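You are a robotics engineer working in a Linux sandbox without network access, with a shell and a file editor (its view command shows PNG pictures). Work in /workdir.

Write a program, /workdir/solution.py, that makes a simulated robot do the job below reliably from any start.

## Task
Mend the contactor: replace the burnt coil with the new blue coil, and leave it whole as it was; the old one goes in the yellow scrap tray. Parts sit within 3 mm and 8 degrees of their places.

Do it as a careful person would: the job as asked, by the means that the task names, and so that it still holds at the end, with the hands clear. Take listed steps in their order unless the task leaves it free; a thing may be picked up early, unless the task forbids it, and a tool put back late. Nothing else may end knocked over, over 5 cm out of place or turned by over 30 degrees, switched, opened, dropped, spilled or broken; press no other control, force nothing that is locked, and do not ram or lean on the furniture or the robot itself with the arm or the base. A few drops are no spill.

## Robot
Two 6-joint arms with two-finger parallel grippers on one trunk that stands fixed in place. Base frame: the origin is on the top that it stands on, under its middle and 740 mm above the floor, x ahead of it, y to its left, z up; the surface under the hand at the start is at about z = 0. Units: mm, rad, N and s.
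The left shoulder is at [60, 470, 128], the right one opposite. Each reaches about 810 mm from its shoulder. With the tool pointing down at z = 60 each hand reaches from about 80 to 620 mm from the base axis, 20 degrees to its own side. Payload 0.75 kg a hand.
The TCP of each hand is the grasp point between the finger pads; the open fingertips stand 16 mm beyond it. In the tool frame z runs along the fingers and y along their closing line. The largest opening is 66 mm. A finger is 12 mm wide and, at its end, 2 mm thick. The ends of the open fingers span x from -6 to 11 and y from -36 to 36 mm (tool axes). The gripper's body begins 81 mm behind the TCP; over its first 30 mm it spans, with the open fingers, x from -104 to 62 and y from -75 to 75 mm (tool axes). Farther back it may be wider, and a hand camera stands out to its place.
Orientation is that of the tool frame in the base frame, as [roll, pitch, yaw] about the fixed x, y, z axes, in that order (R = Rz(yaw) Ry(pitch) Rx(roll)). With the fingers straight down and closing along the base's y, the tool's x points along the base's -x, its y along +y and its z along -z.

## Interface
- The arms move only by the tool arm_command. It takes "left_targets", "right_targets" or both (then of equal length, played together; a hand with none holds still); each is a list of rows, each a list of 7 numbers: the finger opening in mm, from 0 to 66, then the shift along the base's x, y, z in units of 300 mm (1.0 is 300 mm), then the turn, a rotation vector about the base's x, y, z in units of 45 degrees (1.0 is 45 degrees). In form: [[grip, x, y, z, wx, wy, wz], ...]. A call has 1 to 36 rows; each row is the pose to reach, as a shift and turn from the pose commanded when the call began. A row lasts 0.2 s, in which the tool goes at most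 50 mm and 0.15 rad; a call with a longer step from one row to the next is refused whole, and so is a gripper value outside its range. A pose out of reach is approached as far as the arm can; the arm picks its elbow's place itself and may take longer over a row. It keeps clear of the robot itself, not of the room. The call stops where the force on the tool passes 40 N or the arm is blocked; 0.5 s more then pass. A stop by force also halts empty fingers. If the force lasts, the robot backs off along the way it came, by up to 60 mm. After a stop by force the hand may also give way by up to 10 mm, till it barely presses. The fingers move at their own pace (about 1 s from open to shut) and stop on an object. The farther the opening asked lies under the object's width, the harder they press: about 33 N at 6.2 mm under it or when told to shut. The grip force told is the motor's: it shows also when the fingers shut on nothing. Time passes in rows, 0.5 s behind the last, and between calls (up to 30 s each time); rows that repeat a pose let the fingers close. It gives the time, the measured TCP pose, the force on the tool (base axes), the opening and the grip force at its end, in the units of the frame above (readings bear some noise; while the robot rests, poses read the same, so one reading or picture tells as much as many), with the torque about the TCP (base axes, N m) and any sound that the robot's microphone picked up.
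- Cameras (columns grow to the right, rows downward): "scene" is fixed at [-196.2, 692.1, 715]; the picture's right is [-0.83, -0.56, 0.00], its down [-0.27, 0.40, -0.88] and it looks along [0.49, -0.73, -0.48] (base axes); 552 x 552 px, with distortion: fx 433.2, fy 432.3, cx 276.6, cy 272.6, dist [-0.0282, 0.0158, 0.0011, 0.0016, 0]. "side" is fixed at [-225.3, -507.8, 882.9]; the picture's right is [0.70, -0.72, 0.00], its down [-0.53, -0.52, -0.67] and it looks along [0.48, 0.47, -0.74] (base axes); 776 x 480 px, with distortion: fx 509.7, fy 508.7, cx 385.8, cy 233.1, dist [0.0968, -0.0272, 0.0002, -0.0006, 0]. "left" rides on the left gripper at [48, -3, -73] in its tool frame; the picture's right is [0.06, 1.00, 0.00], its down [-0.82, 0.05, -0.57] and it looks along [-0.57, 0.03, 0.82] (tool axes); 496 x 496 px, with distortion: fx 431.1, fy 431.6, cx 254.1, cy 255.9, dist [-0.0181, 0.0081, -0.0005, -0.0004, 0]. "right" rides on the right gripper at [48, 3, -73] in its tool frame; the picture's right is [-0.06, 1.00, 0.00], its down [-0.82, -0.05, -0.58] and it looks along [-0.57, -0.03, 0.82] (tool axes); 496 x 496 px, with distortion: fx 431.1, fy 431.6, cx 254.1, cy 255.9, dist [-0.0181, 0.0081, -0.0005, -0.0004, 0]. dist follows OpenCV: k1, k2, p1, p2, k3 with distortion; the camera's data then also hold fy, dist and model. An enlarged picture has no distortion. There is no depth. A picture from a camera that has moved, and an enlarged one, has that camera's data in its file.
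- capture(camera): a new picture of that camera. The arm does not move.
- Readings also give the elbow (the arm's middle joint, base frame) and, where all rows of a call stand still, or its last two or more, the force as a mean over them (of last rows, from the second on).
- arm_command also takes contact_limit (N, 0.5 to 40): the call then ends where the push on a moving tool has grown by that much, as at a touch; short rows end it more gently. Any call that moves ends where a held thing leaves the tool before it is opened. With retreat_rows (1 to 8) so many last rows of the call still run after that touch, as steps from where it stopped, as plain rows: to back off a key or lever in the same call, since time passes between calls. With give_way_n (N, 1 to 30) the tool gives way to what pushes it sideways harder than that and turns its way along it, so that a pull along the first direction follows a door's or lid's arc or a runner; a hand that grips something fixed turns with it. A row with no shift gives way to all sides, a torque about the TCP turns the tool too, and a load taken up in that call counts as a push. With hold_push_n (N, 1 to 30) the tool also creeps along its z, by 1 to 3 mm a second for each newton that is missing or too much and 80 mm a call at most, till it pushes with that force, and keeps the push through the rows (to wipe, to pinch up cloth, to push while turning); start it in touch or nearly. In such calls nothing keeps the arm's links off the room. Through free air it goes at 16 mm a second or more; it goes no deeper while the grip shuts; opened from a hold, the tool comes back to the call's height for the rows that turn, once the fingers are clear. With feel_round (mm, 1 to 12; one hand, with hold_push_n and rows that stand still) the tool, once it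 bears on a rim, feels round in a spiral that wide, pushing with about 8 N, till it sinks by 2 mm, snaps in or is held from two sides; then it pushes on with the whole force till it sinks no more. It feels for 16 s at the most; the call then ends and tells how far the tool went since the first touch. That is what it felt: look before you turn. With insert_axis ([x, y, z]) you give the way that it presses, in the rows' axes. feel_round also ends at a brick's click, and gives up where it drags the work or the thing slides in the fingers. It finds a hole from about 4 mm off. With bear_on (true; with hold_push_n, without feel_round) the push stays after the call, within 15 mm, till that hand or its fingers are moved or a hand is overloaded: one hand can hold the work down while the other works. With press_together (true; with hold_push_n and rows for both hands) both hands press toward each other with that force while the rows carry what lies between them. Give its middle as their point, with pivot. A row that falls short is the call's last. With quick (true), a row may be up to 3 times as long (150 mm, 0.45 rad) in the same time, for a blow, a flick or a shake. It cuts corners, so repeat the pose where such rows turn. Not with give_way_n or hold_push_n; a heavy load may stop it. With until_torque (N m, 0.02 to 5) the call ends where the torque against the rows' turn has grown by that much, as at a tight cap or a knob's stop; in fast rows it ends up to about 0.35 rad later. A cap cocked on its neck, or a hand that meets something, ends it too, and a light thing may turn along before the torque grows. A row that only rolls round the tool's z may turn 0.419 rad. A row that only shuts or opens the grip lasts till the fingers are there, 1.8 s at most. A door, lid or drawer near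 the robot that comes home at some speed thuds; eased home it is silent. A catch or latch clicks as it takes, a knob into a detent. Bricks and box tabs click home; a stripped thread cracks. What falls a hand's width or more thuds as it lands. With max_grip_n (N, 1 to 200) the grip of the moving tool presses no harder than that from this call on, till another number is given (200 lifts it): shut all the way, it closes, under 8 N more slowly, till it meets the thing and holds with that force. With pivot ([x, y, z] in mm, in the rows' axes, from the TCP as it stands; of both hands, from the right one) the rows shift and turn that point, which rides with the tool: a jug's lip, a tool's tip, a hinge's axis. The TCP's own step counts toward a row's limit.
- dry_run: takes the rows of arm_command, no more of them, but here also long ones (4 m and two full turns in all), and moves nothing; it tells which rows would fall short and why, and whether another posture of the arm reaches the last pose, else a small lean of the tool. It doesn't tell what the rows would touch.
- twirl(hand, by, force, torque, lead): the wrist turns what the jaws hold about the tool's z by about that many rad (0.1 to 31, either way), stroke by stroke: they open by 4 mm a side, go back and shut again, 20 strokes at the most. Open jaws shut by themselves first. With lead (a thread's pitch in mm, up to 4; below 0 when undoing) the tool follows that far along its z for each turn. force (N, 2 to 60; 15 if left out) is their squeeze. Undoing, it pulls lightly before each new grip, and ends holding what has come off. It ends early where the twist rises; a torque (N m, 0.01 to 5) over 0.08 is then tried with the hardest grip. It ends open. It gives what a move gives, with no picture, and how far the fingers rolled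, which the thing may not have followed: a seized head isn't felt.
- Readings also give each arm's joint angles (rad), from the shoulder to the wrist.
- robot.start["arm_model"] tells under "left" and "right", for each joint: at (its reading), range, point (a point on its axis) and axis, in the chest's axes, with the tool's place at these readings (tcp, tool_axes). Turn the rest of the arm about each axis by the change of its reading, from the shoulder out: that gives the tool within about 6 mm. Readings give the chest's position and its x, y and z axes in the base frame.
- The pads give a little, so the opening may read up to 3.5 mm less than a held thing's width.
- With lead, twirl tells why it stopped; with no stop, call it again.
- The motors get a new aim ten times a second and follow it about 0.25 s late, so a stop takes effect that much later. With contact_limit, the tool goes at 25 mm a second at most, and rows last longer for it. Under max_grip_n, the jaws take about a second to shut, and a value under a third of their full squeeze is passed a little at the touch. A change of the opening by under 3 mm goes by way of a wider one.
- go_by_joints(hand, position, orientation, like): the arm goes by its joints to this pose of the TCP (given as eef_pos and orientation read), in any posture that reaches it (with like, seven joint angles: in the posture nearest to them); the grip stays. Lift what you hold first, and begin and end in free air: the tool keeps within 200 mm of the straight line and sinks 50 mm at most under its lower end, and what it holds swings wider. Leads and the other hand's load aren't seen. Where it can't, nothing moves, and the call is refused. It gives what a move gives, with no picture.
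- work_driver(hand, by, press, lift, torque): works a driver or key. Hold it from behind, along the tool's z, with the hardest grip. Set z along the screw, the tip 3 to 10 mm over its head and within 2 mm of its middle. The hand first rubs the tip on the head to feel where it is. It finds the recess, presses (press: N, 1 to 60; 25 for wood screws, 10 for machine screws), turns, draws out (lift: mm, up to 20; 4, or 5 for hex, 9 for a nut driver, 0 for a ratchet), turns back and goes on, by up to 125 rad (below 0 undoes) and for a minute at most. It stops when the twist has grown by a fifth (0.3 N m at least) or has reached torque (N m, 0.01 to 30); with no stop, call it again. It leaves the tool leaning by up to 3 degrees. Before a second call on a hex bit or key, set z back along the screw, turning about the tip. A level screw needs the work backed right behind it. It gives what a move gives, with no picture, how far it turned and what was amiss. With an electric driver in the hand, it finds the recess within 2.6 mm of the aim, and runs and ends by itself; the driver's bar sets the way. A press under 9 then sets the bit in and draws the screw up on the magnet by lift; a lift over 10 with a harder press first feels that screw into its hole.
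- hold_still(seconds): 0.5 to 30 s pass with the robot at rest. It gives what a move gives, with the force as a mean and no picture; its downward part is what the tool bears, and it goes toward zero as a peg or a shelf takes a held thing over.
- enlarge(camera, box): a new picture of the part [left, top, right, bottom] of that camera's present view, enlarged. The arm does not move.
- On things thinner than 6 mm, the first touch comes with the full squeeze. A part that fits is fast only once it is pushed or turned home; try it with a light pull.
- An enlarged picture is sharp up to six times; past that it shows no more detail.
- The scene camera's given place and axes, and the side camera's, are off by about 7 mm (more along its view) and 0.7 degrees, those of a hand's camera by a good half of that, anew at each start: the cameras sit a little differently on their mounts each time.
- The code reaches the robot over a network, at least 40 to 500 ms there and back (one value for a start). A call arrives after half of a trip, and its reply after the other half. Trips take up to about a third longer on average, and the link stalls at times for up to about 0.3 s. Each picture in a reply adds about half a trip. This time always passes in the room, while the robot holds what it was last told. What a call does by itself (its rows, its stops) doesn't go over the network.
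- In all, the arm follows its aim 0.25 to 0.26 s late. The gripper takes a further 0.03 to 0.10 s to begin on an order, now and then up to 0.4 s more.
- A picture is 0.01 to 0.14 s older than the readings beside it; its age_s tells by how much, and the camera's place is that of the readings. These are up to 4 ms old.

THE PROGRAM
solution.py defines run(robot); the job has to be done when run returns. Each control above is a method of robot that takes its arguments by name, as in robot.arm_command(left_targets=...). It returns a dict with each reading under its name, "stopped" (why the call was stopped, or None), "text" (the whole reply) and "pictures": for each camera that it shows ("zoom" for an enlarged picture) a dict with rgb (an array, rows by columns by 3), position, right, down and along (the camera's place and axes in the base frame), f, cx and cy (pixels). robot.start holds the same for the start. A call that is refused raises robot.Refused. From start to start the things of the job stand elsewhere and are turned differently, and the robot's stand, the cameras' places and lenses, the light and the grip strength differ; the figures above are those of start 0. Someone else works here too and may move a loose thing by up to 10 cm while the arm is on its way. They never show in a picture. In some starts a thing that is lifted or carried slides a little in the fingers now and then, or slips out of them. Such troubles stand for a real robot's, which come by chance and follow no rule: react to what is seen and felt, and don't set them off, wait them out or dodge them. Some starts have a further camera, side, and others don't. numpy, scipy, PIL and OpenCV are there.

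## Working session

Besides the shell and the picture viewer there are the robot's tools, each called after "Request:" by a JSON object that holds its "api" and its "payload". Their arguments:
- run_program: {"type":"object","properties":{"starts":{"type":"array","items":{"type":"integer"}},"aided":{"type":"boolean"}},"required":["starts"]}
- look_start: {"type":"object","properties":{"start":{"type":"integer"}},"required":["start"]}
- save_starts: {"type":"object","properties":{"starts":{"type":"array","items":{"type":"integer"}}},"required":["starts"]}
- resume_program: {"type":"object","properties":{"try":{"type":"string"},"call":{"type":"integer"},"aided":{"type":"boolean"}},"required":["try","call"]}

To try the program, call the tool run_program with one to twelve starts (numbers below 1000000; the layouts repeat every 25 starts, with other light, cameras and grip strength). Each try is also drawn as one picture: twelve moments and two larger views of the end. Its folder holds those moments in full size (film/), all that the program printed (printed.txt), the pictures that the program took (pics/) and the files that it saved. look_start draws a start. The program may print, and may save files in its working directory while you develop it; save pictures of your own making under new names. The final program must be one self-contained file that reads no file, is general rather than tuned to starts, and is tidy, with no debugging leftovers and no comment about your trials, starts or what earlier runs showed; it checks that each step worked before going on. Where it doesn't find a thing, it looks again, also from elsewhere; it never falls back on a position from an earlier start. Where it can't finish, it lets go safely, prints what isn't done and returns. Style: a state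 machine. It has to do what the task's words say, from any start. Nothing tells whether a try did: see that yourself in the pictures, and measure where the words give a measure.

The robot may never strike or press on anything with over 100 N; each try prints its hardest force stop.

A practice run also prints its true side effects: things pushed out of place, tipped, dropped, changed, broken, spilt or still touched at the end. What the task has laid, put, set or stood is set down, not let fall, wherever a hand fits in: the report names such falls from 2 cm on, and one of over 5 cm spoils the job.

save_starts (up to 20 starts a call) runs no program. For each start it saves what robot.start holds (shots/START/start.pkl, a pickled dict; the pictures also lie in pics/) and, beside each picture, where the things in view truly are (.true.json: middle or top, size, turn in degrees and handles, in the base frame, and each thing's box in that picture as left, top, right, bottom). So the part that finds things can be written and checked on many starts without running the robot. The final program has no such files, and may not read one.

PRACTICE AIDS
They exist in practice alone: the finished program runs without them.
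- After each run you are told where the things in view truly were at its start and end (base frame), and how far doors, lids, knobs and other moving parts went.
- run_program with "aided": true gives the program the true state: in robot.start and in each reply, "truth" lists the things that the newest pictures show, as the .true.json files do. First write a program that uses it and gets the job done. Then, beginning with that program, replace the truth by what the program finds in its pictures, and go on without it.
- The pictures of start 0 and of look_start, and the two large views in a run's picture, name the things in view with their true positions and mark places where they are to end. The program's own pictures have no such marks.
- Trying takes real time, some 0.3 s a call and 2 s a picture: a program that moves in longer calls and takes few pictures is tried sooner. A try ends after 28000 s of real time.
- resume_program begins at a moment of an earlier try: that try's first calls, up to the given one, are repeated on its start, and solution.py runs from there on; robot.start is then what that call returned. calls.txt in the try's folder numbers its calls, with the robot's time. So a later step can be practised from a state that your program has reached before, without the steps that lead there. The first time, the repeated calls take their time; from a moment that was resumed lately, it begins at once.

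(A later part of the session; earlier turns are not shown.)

```bash
cd /workdir && cat build.sh && cat dev/drop.py && wc -l src/*.py && diff -r src src_v5 | head -400
```

```text
#!/bin/bash
cd /workdir; cat src/*.py > solution.py
[ "$1" = final ] || cat dev/trace.py >> solution.py
[ -f "dev/$1.py" ] && cat "dev/$1.py" >> solution.py
python -m py_compile solution.py && wc -l solution.py


# ==== practice only: lets a part fall on the way, to try the recovery
_DROP = dict(rng=None, armed=None, p=0.6, left=4, nasty=0.1)
_cmd2 = Arm.command
def _rows(self, steps, k):
    rows = [[float(v) for v in (self.grip if i < k else 66, *s[:3] / 300, *s[3:] / (45 * DEG))] for i, s in enumerate(steps)]
    self.reply = self.robot.arm_command(**{f'{self.side}_targets': rows})
def _dropping(self, steps, **o):
    d = _DROP; j = _J[0]
    if d['rng'] is None: d['rng'] = np.random.default_rng(int(abs(self.robot.start['right_ft_force'][0] * 977 + self.robot.start['right_eef_pos'][0] * 1310)))
    rng = d['rng']
    if not (j.left.load or j.right.load): d['armed'] = None
    elif d['armed'] is None:
        d['armed'] = rng.uniform(15, 220) if d['left'] and rng.random() < d['p'] and self.load and self.load.flat else 1e9
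    if self.load and not o:
        way = np.cumsum([norm(b[:3] - a[:3]) for a, b in zip([np.zeros(6)] + list(steps), steps)])
        if way[-1] > d['armed']:
            k = int((way > d['armed']).argmax()); d['left'] -= 1; d['armed'] = 1e9
            if rng.random() < d['nasty']:
                _rows(self, list(steps[:k + 1]), 99)
                up = max(0, (150 if outside(self.pose[:3, 3], j.room.housing, BODY) < 70 else 105) - self.pose[2, 3]) + rng.uniform(0, 15)
                axis = self.pose[:3, 0] * rng.choice([-1, 1]) + 0.4 * rng.normal() * self.pose[:3, 1]
                step = np.r_[0, 0, up, unit(axis) * rng.uniform(35, 58) * DEG]
                _rows(self, paced([step * [1, 1, 1, 0, 0, 0], step]), 99)
                _say('DROP nasty', self.load.name, _f(self.pose @ self.hold, 1))
                _rows(self, [np.zeros(6)] * 3, 0)
                _rows(self, paced([step * [0, 0, 0, -1, -1, -1]]), 0)
            else:
                _rows(self, (list(steps) + [steps[-1]] * 2)[:k + 3], k)
                _say('DROP', self.load.name, _f(self.pose @ self.hold, 1))
            self.slack[:] = 0
            lost, self.load = self.load, None; self.grip = 66
            lost.pose, lost.flat = self.pose @ self.hold, False
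            raise Setback(f'the {lost.name} slipped out of the fingers')
        d['armed'] -= way[-1]
    return _cmd2(self, steps, **o)
Arm.command = _dropping
MOST_SETBACKS = 7
  104 src/a_geom.py
  209 src/b_shapes.py
  397 src/c_vision.py
  242 src/d_arm.py
  196 src/e_room.py
  770 src/f_job.py
 1918 total
diff -r src/d_arm.py src_v5/d_arm.py
120a121,124
>     def wrist_roll(self, tool):
>         away = tool[:2, 3] - self.shoulder[:2]
>         return wrap(math.atan2(away[1], away[0]) - heading_of(tool))
> 
122c126
<         """Where the elbow and the wrist are at this pose of the tool."""
---
>         """How far the wrist is from the shoulder at this pose of the tool, and where the elbow is."""
127,136c131
<         return self.shoulder + [UPPER_ARM * np.r_[wrist[:2] / out * math.cos(rise), math.sin(rise)], wrist]
< 
<     def wrist(self, tool):
<         """How far the wrist bends and the hand rolls at this pose of the tool."""
<         elbow, wrist = self.posture(tool)
<         x, y, z = unit(wrist - elbow) @ tool[:3, :3]
<         return math.acos(np.clip(z, -1, 1)), math.atan2(y, -x)
< 
<     def wrist_roll(self, tool):
<         return self.wrist(tool)[1]
---
>         return reach, self.shoulder + UPPER_ARM * np.r_[wrist[:2] / out * math.cos(rise), math.sin(rise)]
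139,144c134,141
<         """Poses from start to end, rolling the way that the wrist can."""
<         roll = yaw_of(inv(start) @ end)
<         roll += 2 * math.pi * round((self.wrist_roll(end) - self.wrist_roll(start) - roll) / (2 * math.pi))
<         rest = gap(start, end @ level(yaw=-roll))
<         count = math.ceil(max(norm(rest[:3]) / pace, (abs(roll) + norm(rest[3:])) / 0.125, 1))
<         return [nudge(start, rest * share) @ level(yaw=roll * share) for share in np.arange(1, count + 1) / count]
---
>         """Poses from start to end, turning the way that the wrist can."""
>         swing = wrap(heading_of(end) - heading_of(start))
>         swing += 2 * math.pi * round((self.wrist_roll(start) - self.wrist_roll(end) - swing) / (2 * math.pi))
>         swing *= points_down(start) and points_down(end)
>         rest = gap(start, nudge(end, [0, 0, 0, 0, 0, -swing]))
>         count = math.ceil(max(norm(rest[:3]) / pace, (abs(swing) + norm(rest[3:])) / 0.125, 1))
>         return [nudge(nudge(start, rest * share), [0, 0, 0, 0, 0, swing * share])
>                 for share in np.arange(1, count + 1) / count]
197a195,202
> 
>     def reach(self, target):
>         """Goes through free air to any pose; to one that points sideways with the camera on top at first."""
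>         if not points_down(target):
>             along = target[:3, 2]
>             top = unit(UP - along * along[2])
>             self.swing(frame(np.c_[top, np.cross(along, top), along], target[:3, 3]))
>         self.move(target, 25)
diff -r src/e_room.py src_v5/e_room.py
106c106
<         elbow, wrist = arm.posture(tool)
---
>         reach, elbow = arm.posture(tool)
109c109
<         return [(LONGEST_REACH - norm(wrist - arm.shoulder), -outward),
---
>         return [(LONGEST_REACH - reach, -outward),
116,117c116
<         bend, roll = arm.wrist(tool)
<         spare = [room for room, _ in self.margins(arm, tool)] + [150 * min(bend - 0.2, 2.2 - bend, 2.9 - abs(roll))]
---
>         spare = [room for room, _ in self.margins(arm, tool)] + [150 * (2.9 - abs(arm.wrist_roll(tool)))]
151,164d149
<     @staticmethod
<     def wing(arm):
<         """The pose that it swings up to: level, pointing across, the camera on top."""
<         across = np.array([0, -np.sign(arm.shoulder[1]), 0])
<         return frame(np.c_[UP, np.cross(across, UP), across], MEETING - 180 * across)
< 
<     def meet(self, arm, target):
<         """Takes the tool to any pose near the meeting place."""
<         if points_down(arm.pose) or points_down(target):
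<             self.travel(arm, self.station(arm))
<             if not points_down(target):
<                 arm.swing(self.wing(arm))
<         arm.move(target, 25)
< 
168,169c153
<             arm.move(backed(arm.pose, 50), 20)
<             arm.move(self.wing(arm), 25)
---
>             arm.move(backed(arm.pose, 70), 20)
diff -r src/f_job.py src_v5/f_job.py
390c390,391
<         def effort(cost, approach):
---
>         def effort(way):
>             cost, approach = way
393,404c394,399
< 
<         def strain(arm, tool):
<             return 5 * abs(arm.wrist_roll(tool)) + 3 * max(30 - self.room.margin(arm, tool), 0)
<         wing, plans = self.room.wing(giver), []
<         ways = sorted(((effort(*way), way[1]) for way in part.approaches(-UP)), key=lambda way: way[0])
<         for (cost, approach), roll in itertools.product(ways[:40], range(0, 360, 15)):
<             rot = (wing @ level(yaw=roll * DEG) @ giver.hold)[:3, :3]
<             across, along = wing[:3, 2], rot @ approach[:3, 2]
<             meeting = frame(rot, MEETING - (140 * along[2] + 40) * across) @ inv(part.to_middle)
<             cost += 30 * along @ (across + UP) + strain(giver, meeting @ held) + strain(self.other, meeting @ approach)
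<             plans.append((cost, approach, meeting))
<         return min(plans, key=lambda plan: plan[0])[1:]
---
>         approach = min(part.approaches(-UP), key=effort)[1]
>         across = np.array([0, -np.sign(giver.shoulder[1]), 0])
>         rot = Rotation.align_vectors([across, -across - UP, UP],
>                                      [held[:3, 2], approach[:3, 2], held[:3, 0] + approach[:3, 0]], [20, 1, 0.2])[0]
>         steepness = -rot.apply(approach[:3, 2])[2]
>         return approach, frame(rot.as_matrix(), MEETING + (140 * steepness - 40) * across) @ inv(part.to_middle)
656a652
>         self.room.travel(giver, self.room.station(giver))
658c654
<         self.room.meet(giver, meeting @ inv(hold))
---
>         giver.reach(meeting @ inv(hold))
665c661,662
<         self.room.meet(taker, nudge(ready, [0, 70 * np.sign(taker.shoulder[1]), 0, 0, 0, 0]))
---
>         self.room.travel(taker, self.room.station(taker))
>         taker.reach(nudge(ready, [0, 70 * np.sign(taker.shoulder[1]), 0, 0, 0, 0]))
```

```bash
cd /workdir && cat src/a_geom.py src/d_arm.py src/e_room.py
```

```text
import contextlib
import functools
import itertools
import math
from enum import Enum, auto

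import cv2
import numpy as np
from scipy.spatial.transform import Rotation

DEG = math.pi / 180
UP = np.array([0.0, 0.0, 1.0])


# ---------------------------------------------------------------- geometry (mm, rad)

def frame(rot=np.eye(3), pos=(0, 0, 0)):
    pose = np.eye(4)
    pose[:3, :3], pose[:3, 3] = rot, pos
    return pose


def turn(vector):
    return Rotation.from_rotvec(vector).as_matrix()


def level(x=0.0, y=0.0, z=0.0, yaw=0.0):
    return frame(turn([0, 0, yaw]), (x, y, z))


def inv(pose):
    return frame(pose[:3, :3].T, -pose[:3, :3].T @ pose[:3, 3])


def apply(pose, points):
    return np.asarray(points, float) @ pose[:3, :3].T + pose[:3, 3]


def nudge(pose, step):
    """The pose shifted by step[:3] and turned about its own origin by step[3:]."""
    step = np.asarray(step, float)
    return frame(turn(step[3:]) @ pose[:3, :3], pose[:3, 3] + step[:3])


def gap(start, end):
    """The step that nudges start into end."""
    rot = Rotation.from_matrix(end[:3, :3] @ start[:3, :3].T)
    return np.r_[end[:3, 3] - start[:3, 3], rot.as_rotvec()]


def miss(pose, target):
    """How far apart two poses are, as felt some 40 mm from their origin."""
    step = gap(pose, target)
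    return max(norm(step[:3]), 40 * norm(step[3:]))


def raised(pose, height):
    return nudge(pose, [0, 0, height, 0, 0, 0])


def backed(tool, length):
    return tool @ frame(pos=(0, 0, -length))


def yaw_of(pose):
    return math.atan2(pose[1, 0], pose[0, 0])


def on_level(pose, height):
    return level(*pose[:2, 3], height, yaw_of(pose))


def tilt_of(pose):
    return math.acos(np.clip(pose[2, 2], -1, 1))


def wrap(angle, period=2 * math.pi):
    return (angle + period / 2) % period - period / 2


def norm(vector):
    return float(np.linalg.norm(vector))


def unit(vectors):
    return vectors / (np.linalg.norm(vectors, axis=-1, keepdims=True) + 1e-12)


def box_corners(size):
    return np.array(list(itertools.product((-0.5, 0.5), (-0.5, 0.5), (0, 1)))) * size


def lever(arm):
    """Maps a step about some point to the step of a point that lies `arm` from it."""
    matrix = np.eye(6)
    matrix[:3, 3:] = np.cross(np.eye(3), arm).T
    return matrix


def spread(shift, angle, axes=np.eye(3)):
    """Covariance of a pose from its deviations along and about the given axes."""
    both = np.kron(np.eye(2), axes)
    return both @ np.diag(np.r_[np.ones(3) * shift, np.ones(3) * angle] ** 2) @ both.T

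# ---------------------------------------------------------------- the arms

OPEN = 66.0
DOWN = frame(np.diag([1.0, -1.0, -1.0]))
JOINTS = [0, 1, 3, 4, 5, 6]
UPPER_ARM, FOREARM, HAND = 306.0, 300.0, 200.0
PLAY = np.array([0.0015, 0.008, 0.005, 0.002, 0.002, 0.002])    # half the dead band of each joint
PLAIN_POSTURE = [0, 0, 0, 1.5, 0, 1.5, 0]
JOINT_ERROR = np.array([1.0, 1.0, 1.2, 1.8, 2.5, 4.0]) * DEG


class Setback(Exception):
    """Something did not go as planned; the step is to be taken up again."""


def heading_of(tool):
    """The way that a downward hand's camera looks."""
    return math.atan2(-tool[1, 0], -tool[0, 0])


def downward(x, y, z, heading):
    return level(x, y, z, heading + math.pi) @ DOWN


def points_down(tool):
    return tool[2, 2] < -0.6


class Arm:
    """One arm with its camera. It learns from its pictures how far its readings are off.

    The filter's state: six joint offsets, a pose error that drifts as the arm moves, and the
    x, y and yaw of the contactor.
    """

    def __init__(self, robot, side):
        self.robot, self.side, self.reply = robot, side, robot.start
        self.model = robot.start['arm_model'][side]
        self.chest = np.array(robot.start['chest position'], float)
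        self.shoulder = self.chest + self.model['point'][1]
        self.drift = spread(1.0, 0.25 * DEG)
        self.state = np.zeros(15)
        self.cov = np.diag(np.r_[JOINT_ERROR ** 2, np.diag(self.drift), np.zeros(3)])
        self.slack = np.zeros(6)
        self.grip = OPEN
        self.sounds = ''
        self.load = None        # the part in the fingers
        self.hold = None        # its pose in the tool frame
        self.mount, self.mount_support = None, -1.0     # the camera in the tool frame, and how sure that is
        self.view_of(robot.start['pictures'][side])

    # ---- readings

    def reading(self, name):
        return self.reply[f'{self.side}_{name}']

    @property
    def read_pose(self):
        return frame(Rotation.from_euler('xyz', self.reading('orientation')).as_matrix(), self.reading('eef_pos'))

    def jacobian(self):
        moved, columns = np.eye(4), []
        for joint in JOINTS:
            point, axis = apply(moved, self.model['point'][joint]), moved[:3, :3] @ self.model['axis'][joint]
            columns.append(np.r_[np.cross(axis, self.reading('eef_pos') - self.chest - point), axis])
            swing = turn(axis * (self.reading('joint angles')[joint] - self.model['at'][joint]))
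            moved = frame(swing, point - swing @ point) @ moved
        return np.array(columns).T

    def effect(self):
        """How the filter's state shifts and turns the tool."""
        return np.hstack([self.jacobian(), np.eye(6), np.zeros((6, 3))])

    @property
    def pose(self):
        return nudge(self.read_pose, self.effect() @ self.state)

    # ---- seeing

    def look(self):
        return self.view_of(self.robot.capture(camera=self.side)['pictures'][self.side])

    def view_of(self, picture):
        view, opening = View(picture), self.reading('opening')
        if self.mount_support < 0.93 and self.load is None:
            fingers = find_fingers(view, self.read_pose, opening)
            if fingers.support > self.mount_support:
                self.mount, self.mount_support = inv(fingers.pose) @ view.pose, fingers.support
        view.pose = self.pose @ self.mount
        view.hide_fingers(self.pose, opening)
        return view

    def sight(self, view, shape, pose, doubt, others=(), landmark=False, learn=True):
        """Fits a thing that is at `pose` up to the covariance `doubt`; gives the fit or None."""
        seen = -lever(pose[:3, 3] - self.pose[:3, 3]) @ self.effect()
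        seen[[0, 1, 5], [12, 13, 14]] = landmark
        expected = seen @ self.cov @ seen.T + doubt
        fit = locate(view, shape, pose, expected, others)
        surprise = gap(pose, fit.pose)
        if not fit.good or surprise @ np.linalg.solve(expected, surprise) > 50:
            return None
        if learn:
            gain = self.cov @ seen.T @ np.linalg.inv(expected)
            self.state += gain @ surprise
            self.cov -= gain @ (expected - fit.cov) @ gain.T
            fit.pose = self.pose @ self.mount @ inv(view.pose) @ fit.pose
            view.pose = self.pose @ self.mount
        return fit

    def set_landmark(self, pose, shift, angle):
        self.state[12:] = *pose[:2, 3], yaw_of(pose)
        self.cov[12:], self.cov[:, 12:] = 0, 0
        self.cov[12:, 12:] = np.diag([shift, shift, angle * DEG]) ** 2

    @property
    def landmark(self):
        return level(*self.state[12:14], 0, self.state[14])

    # ---- posture

    def posture(self, tool):
        """Where the elbow and the wrist are at this pose of the tool."""
        wrist = apply(tool, (0, 0, -HAND)) - self.shoulder
        reach, out = norm(wrist), norm(wrist[:2])
        rise = math.atan2(wrist[2], out) + math.acos(
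            np.clip((UPPER_ARM ** 2 + reach ** 2 - FOREARM ** 2) / (2 * UPPER_ARM * reach), -1, 1))
        return self.shoulder + [UPPER_ARM * np.r_[wrist[:2] / out * math.cos(rise), math.sin(rise)], wrist]

    def wrist(self, tool):
        """How far the wrist bends and the hand rolls at this pose of the tool."""
        elbow, wrist = self.posture(tool)
        x, y, z = unit(wrist - elbow) @ tool[:3, :3]
        return math.acos(np.clip(z, -1, 1)), math.atan2(y, -x)

    def wrist_roll(self, tool):
        return self.wrist(tool)[1]

    def line(self, start, end, pace):
        """Poses from start to end, rolling the way that the wrist can."""
        roll = yaw_of(inv(start) @ end)
        roll += 2 * math.pi * round((self.wrist_roll(end) - self.wrist_roll(start) - roll) / (2 * math.pi))
        rest = gap(start, end @ level(yaw=-roll))
        count = math.ceil(max(norm(rest[:3]) / pace, (abs(roll) + norm(rest[3:])) / 0.125, 1))
        return [nudge(start, rest * share) @ level(yaw=roll * share) for share in np.arange(1, count + 1) / count]

    # ---- moving

    def command(self, steps, **options):
        """Runs rows, each a step from the commanded pose; gives why they were stopped, or None."""
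        rows = [[float(value) for value in (self.grip, *step[:3] / 300, *step[3:] / (45 * DEG))] for step in steps]
        return self.take_in(self.robot.arm_command(**{f'{self.side}_targets': rows}, **options))

    def take_in(self, reply):
        """Notes the reply to a move; gives why that was stopped, or None."""
        before, self.reply = self.read_pose, reply
        self.sounds += ''.join(line for line in self.reply['text'].splitlines() if line.startswith('heard'))
        moved = gap(before, self.read_pose)
        kept = np.ones(15)
        kept[6:12] = 0.98 * math.exp(-norm(moved[:3]) / 300 - norm(moved[3:]) / 2)
        self.state *= kept
        self.cov *= np.outer(kept, kept)
        self.cov[6:12, 6:12] += (1 - kept[6] ** 2) * self.drift
        if self.load and self.reading('opening') < self.load.width(inv(self.hold)) / 2:
            lost, self.load, self.grip = self.load, None, OPEN
            lost.pose, lost.flat = self.pose @ self.hold, False
            raise Setback(f'the {lost.name} slipped out of the fingers')
        return self.reply['stopped']

    def follow(self, poses, **options):
        """Takes the tool through the poses, first taking up the slack of the joints that are to turn."""
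        while poses:
            batch, poses = poses[:20], poses[20:]
            jacobian, error = self.jacobian(), self.effect() @ self.state
            steps = [gap(self.read_pose, nudge(pose, -error)) for pose in batch]
            first, last = np.linalg.solve(jacobian, np.array([steps[:3][-1], steps[-1] - ([0] + steps)[-2]]).T).T
            take_up = (PLAY * np.sign(first) - self.slack) * np.clip(abs(first) / 0.002 - 0.5, 0, 1)
            self.slack = np.clip(self.slack + take_up + last * min(len(steps) - 1, 3), -PLAY, PLAY)
            stopped = self.command(paced([step + jacobian @ take_up for step in steps]), **options)
            if stopped:
                return stopped
        return None

    def go(self, poses):
        stopped = self.follow(poses)
        if stopped:
            raise Setback(f'the {self.side} arm was stopped: {stopped}')

    def move(self, target, pace):
        self.go(self.line(self.pose, target, pace))

    def swing(self, target):
        """Goes by the joints to a pose that asks for quite another posture."""
        stopped = self.take_in(self.robot.go_by_joints(
            hand=self.side, position=target[:3, 3].tolist(), like=PLAIN_POSTURE,
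            orientation=Rotation.from_matrix(target[:3, :3]).as_euler('xyz').tolist()))
        if stopped:
            raise Setback(f'the {self.side} arm was stopped: {stopped}')

    def settle(self, target, tolerance):
        """Closes in on a pose that is nearly reached; tells whether the fingers are free to get there."""
        for _ in range(2):
            if miss(self.pose, target) < tolerance:
                break
            along = self.pose[:3, 2]
            if gap(self.pose, target)[:3] @ along > 2.5 and self.reading('ft_force') @ along < -12:
                return False
            self.move(target, 12)
        return True

    def press(self, force, seconds, over=None, **options):
        """Lets the tool sink for so long, bearing on what it meets with this force; it may slide over to a pose."""
        rows, options = round(seconds / 0.2), dict(options, hold_push_n=force, insert_axis=[0, 0, -1])
        if over is None:
            self.command([np.zeros(6)] * rows, **options)
        else:
            self.follow([raised(over, self.pose[2, 3] - over[2, 3] - 1)] * rows, **options)

    def set_fingers(self, opening):
        self.grip = opening
        self.command([np.zeros(6)] * 2)

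    def let_go(self, opening=OPEN):
        """Opens the fingers and draws them off."""
        if self.load:
            self.load.pose, self.load = self.pose @ self.hold, None
        self.set_fingers(opening)
        self.move(backed(self.pose, 32), 8)
        if opening != OPEN:
            self.set_fingers(OPEN)


def paced(steps):
    """The steps, with more put between wherever one row would be too long."""
    rows, last = [], np.zeros(6)
    for step in steps:
        change = gap(nudge(np.eye(4), last), nudge(np.eye(4), step))
        count = math.ceil(max(norm(change[:3]) / 48, norm(change[3:]) / 0.145, 1))
        rows += [last + (step - last) * (index + 1) / count for index in range(count)]
        last = step
    return rows


# ---------------------------------------------------------------- room to move

HOUSING = np.array([150.0, 100.0, 86.0])
BODY = np.array([56.0, 38.0])       # half sizes of the contactor without its base plate
CRUISE = 46.0               # at this height fingers and load pass over what lies on the bench
LONGEST_REACH = 588.0
WALL_GAP = 485.0            # how far to the contactor's right the side wall lets the elbow go
MAST_RADIUS = 45.0
MEETING = np.array([240.0, 0.0, 230.0])     # where one hand passes a part to the other
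LEAFLET_WIDTH, LEAFLET_HEIGHT, LEAFLET_LEAN = 420.0, 265.0, 0.5
# The corners of the gripper's body and camera, and the fingertips, in the tool frame.
BULK = np.array([(x, side * y, z) for side in (-1, 1) for x, y, z in (
    (-104, 25, -81), (-30, 75, -81), (30, 75, -81), (66, 18, -62), (40, 18, -55), (5, 38, 10))])


def nearest(points, solids):
    """How near the points come to any of the solids, given as (shape, pose)."""
    return min(shape.distance(pose, points) for shape, pose in solids)


def clearance(tool, opening, solids):
    return nearest(apply(tool, gripper_shape(opening).points), solids)


def clear_stroke(tool, opening, width, solids):
    """Whether the fingertips meet none of the solids as they come in open and then close to a width."""
    way = list(itertools.product((opening / 2, opening / 2 + 2.5), np.arange(FINGERTIP, -70, -4)))
    way += [(y, FINGERTIP) for y in np.arange(width / 2 + 1, opening / 2, 1.5)]
    points = [(x, side * y, z) for x, side, (y, z) in itertools.product((-3, 4, 11), (-1, 1), way)]
    return nearest(apply(tool, points), solids) > 0


class Room:
    """What is known of the free bench, the leaflet and the contactor, and the routes that follow."""

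    def __init__(self):
        self.housing = None
        self.top = 102.0
        self.leaflet = None     # a pose on its foot line, x pointing behind it
        self.ends = (-LEAFLET_WIDTH, LEAFLET_WIDTH)
        self.bare = np.zeros(MAP.shape[:2], bool)

    def is_bare(self, points):
        cells = np.round((points[..., :2] - MAP[0, 0]) / CELL).astype(int)
        inside = np.clip(cells, 0, np.array(self.bare.shape) - 1)
        return self.bare[inside[..., 0], inside[..., 1]] & (inside == cells).all(-1)

    def chart(self, view):
        """Enters the bare bench that a view shows."""
        bench, seen = view.from_above(view.kinds()['bench'], 0)
        bench = cv2.medianBlur(np.uint8(bench > 0.5), 3) > 0
        slant = np.linalg.norm(MAP - view.eye[:2], axis=2) / view.eye[2]
        self.bare |= bench & seen & (slant < 1.5)
        if self.leaflet is not None:
            ends = [self.leaflet_end(side) for side in (-1, 1)]
            if ends[1] - ends[0] > LEAFLET_WIDTH - 15:
                self.ends = ends

    def leaflet_end(self, side):
        """Where, along the leaflet's foot line, bare bench begins behind it."""
        for along in side * np.arange(0, LEAFLET_WIDTH, 5.0):
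            if self.is_bare(apply(self.leaflet, [(30, along, 0), (30, along + side * 10, 0)])).all():
                break
        return along

    def open_places(self, half, yaw, taken):
        """For each map cell, the room round a rectangle laid there; `taken` lists (pose, half sizes)."""
        free = cv2.morphologyEx(np.uint8(self.bare), cv2.MORPH_CLOSE, np.ones((3, 3)))
        for pose, extent in taken:
            free[outside(MAP, pose, extent) < 0] = 0
        fits = cv2.erode(free, np.uint8(stencil(half, yaw) <= 0), borderValue=0)
        return cv2.distanceTransform(fits, cv2.DIST_L2, 3) * CELL

    def find_leaflet(self, view):
        """Looks for a long straight line where the bench ends at something wide and pale."""
        bench, seen = view.from_above(view.kinds()['bench'], 0)
        bench, other = (bench > 0.5) & seen, (bench <= 0.5) & seen
        rows = int(60 / CELL)
        foot = bench[:-rows - 1] & np.lib.stride_tricks.sliding_window_view(other[1:], rows, 0)[:-1].all(2)
        points = MAP[:-rows - 1][foot]
        points = points[points[:, 0] > self.housing[0, 3] + HOUSING[1] / 2]
        best = points[:0]
        for yaw in np.arange(-35, 36) * DEG:
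            depth = points @ (math.cos(yaw), math.sin(yaw))
            near = abs(depth - depth[:, None]) < 1.5 * CELL
            if len(points) and near.sum(1).max() > len(best):
                best, facing = points[near[near.sum(1).argmax()]], yaw
        if len(best) * CELL > 90:
            self.leaflet = level(*best.mean(0), 0, facing)
        return self.leaflet is not None

    def leaflet_gaps(self, points):
        """How far each point is from the leaflet."""
        if self.leaflet is None:
            return np.full(points.shape[:-1], np.inf)
        behind, along, up = np.moveaxis(apply(inv(self.leaflet), points), -1, 0)
        return np.max([LEAFLET_LEAN * up - behind, self.ends[0] - along, along - self.ends[1], up - LEAFLET_HEIGHT], 0)

    def hide_leaflet(self, view):
        pixels = np.dstack(np.meshgrid(*map(np.arange, view.size)))
        view.free[(view.rays(pixels)[..., 2] >= 0) | (self.leaflet_gaps(view.on_plane(pixels, 0)) < 3)] = 0

    def margins(self, arm, tool):
        """For each limit on a pose of the tool: the room to spare, and the way that gives more."""
        bulk = apply(tool, BULK)
        elbow, wrist = arm.posture(tool)
        outward = np.r_[unit(tool[:2, 3] - arm.shoulder[:2]), 0]
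        wall = arm.shoulder[1] - 35 if self.housing is None else self.housing[1, 3] - WALL_GAP
        return [(LONGEST_REACH - norm(wrist - arm.shoulder), -outward),
                (elbow[1] - wall if arm.side == 'right' else arm.shoulder[1] + 60 - elbow[1], outward),
                (norm(tool[:2, 3] - arm.shoulder[:2]) - 170, outward),
                (self.leaflet_gaps(bulk).min() - 15, np.array([-1, 0, 0])),
                (np.linalg.norm(bulk[:, :2], axis=1).min() - MAST_RADIUS, np.r_[unit(tool[:2, 3]), 0])]

    def margin(self, arm, tool, beside_housing=True):
        bend, roll = arm.wrist(tool)
        spare = [room for room, _ in self.margins(arm, tool)] + [150 * min(bend - 0.2, 2.2 - bend, 2.9 - abs(roll))]
        if beside_housing and self.housing is not None:
            bulk = apply(tool, BULK)
            spare.append(np.maximum(outside(bulk, self.housing, BODY), bulk[:, 2] - self.top).min() - 6)
        return min(spare)

    def margin_to_work(self, arm, tool, beside_housing=True):
        """The room to spare at a pose and just over it."""
        return min(self.margin(arm, tool, beside_housing), self.margin(arm, raised(tool, 35), False))

    def eased(self, arm, tool):
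        """The pose, shifted sideways as far as its limits ask."""
        for _ in range(30):
            spare, way = min(self.margins(arm, tool), key=lambda limit: limit[0])
            if spare >= 0:
                break
            tool = nudge(tool, np.r_[way * min(1 - spare, 10), 0, 0, 0])
        return tool

    def aloft(self, arm, tool):
        """The pose, raised until the hand and its load pass over everything near."""
        points = apply(tool, np.vstack([BULK, [(5, side * 40, FINGERTIP) for side in (-1, 0, 1)]]))
        if arm.load:
            points = np.vstack([points, apply(tool @ arm.hold, box_corners(arm.load.size))])
        floor = self.top + 15
        if self.housing is not None:
            floor = np.maximum(CRUISE, floor - 1.2 * np.maximum(outside(points, self.housing, BODY) - 25, 0))
        return raised(tool, max((floor - points[:, 2]).max(), 0))

    def station(self, arm):
        """A pose in free air, from which the hand can swing up to meet the other."""
        side = np.sign(arm.shoulder[1])
        return self.eased(arm, downward(MEETING[0], side * 260, MEETING[2] + 10, -side))

    @staticmethod
    def wing(arm):
        """The pose that it swings up to: level, pointing across, the camera on top."""
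        across = np.array([0, -np.sign(arm.shoulder[1]), 0])
        return frame(np.c_[UP, np.cross(across, UP), across], MEETING - 180 * across)

    def meet(self, arm, target):
        """Takes the tool to any pose near the meeting place."""
        if points_down(arm.pose) or points_down(target):
            self.travel(arm, self.station(arm))
            if not points_down(target):
                arm.swing(self.wing(arm))
        arm.move(target, 25)

    def travel(self, arm, target):
        """Takes the tool to the target, or as little over it as is safe to move at."""
        if not points_down(arm.pose):
            arm.move(backed(arm.pose, 50), 20)
            arm.move(self.wing(arm), 25)
            arm.swing(self.station(arm))
        end = self.aloft(arm, self.eased(arm, self.aloft(arm, target)))
        for _ in range(3):
            start = self.aloft(arm, arm.pose)
            if start[2, 3] > arm.pose[2, 3] + 4:
                arm.go([self.eased(arm, pose) for pose in arm.line(arm.pose, start, 12)])
            route = [self.aloft(arm, self.eased(arm, self.aloft(arm, pose)))
                     for pose in arm.line(arm.pose, end, 22 if arm.load else 32)]
            arm.go(route + [end])
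            if miss(arm.pose, end) < 25:
                break
        arm.settle(end, 6)

    def viewpoint(self, arm, point, height, slant):
        """A pose with the camera `height` over a point and that point `slant` ahead of the vertical, or None."""
        best, least = None, np.inf
        for heading in heading_of(arm.pose) + np.arange(-6, 6) * 30 * DEG:
            back = (height * math.tan(slant) - arm.mount[0, 3]) * np.array([math.cos(heading), math.sin(heading)])
            ideal = self.aloft(arm, downward(*point[:2] - back, point[2] + height + arm.mount[2, 3], heading))
            tool = self.eased(arm, ideal)
            shift = norm(tool[:3, 3] - ideal[:3, 3])
            cost = shift + 12 * abs(arm.wrist_roll(tool) - arm.wrist_roll(arm.pose))
            if shift < 0.4 * height and self.margin(arm, tool) > -1 and cost < least:
                best, least = tool, cost
        return best
```

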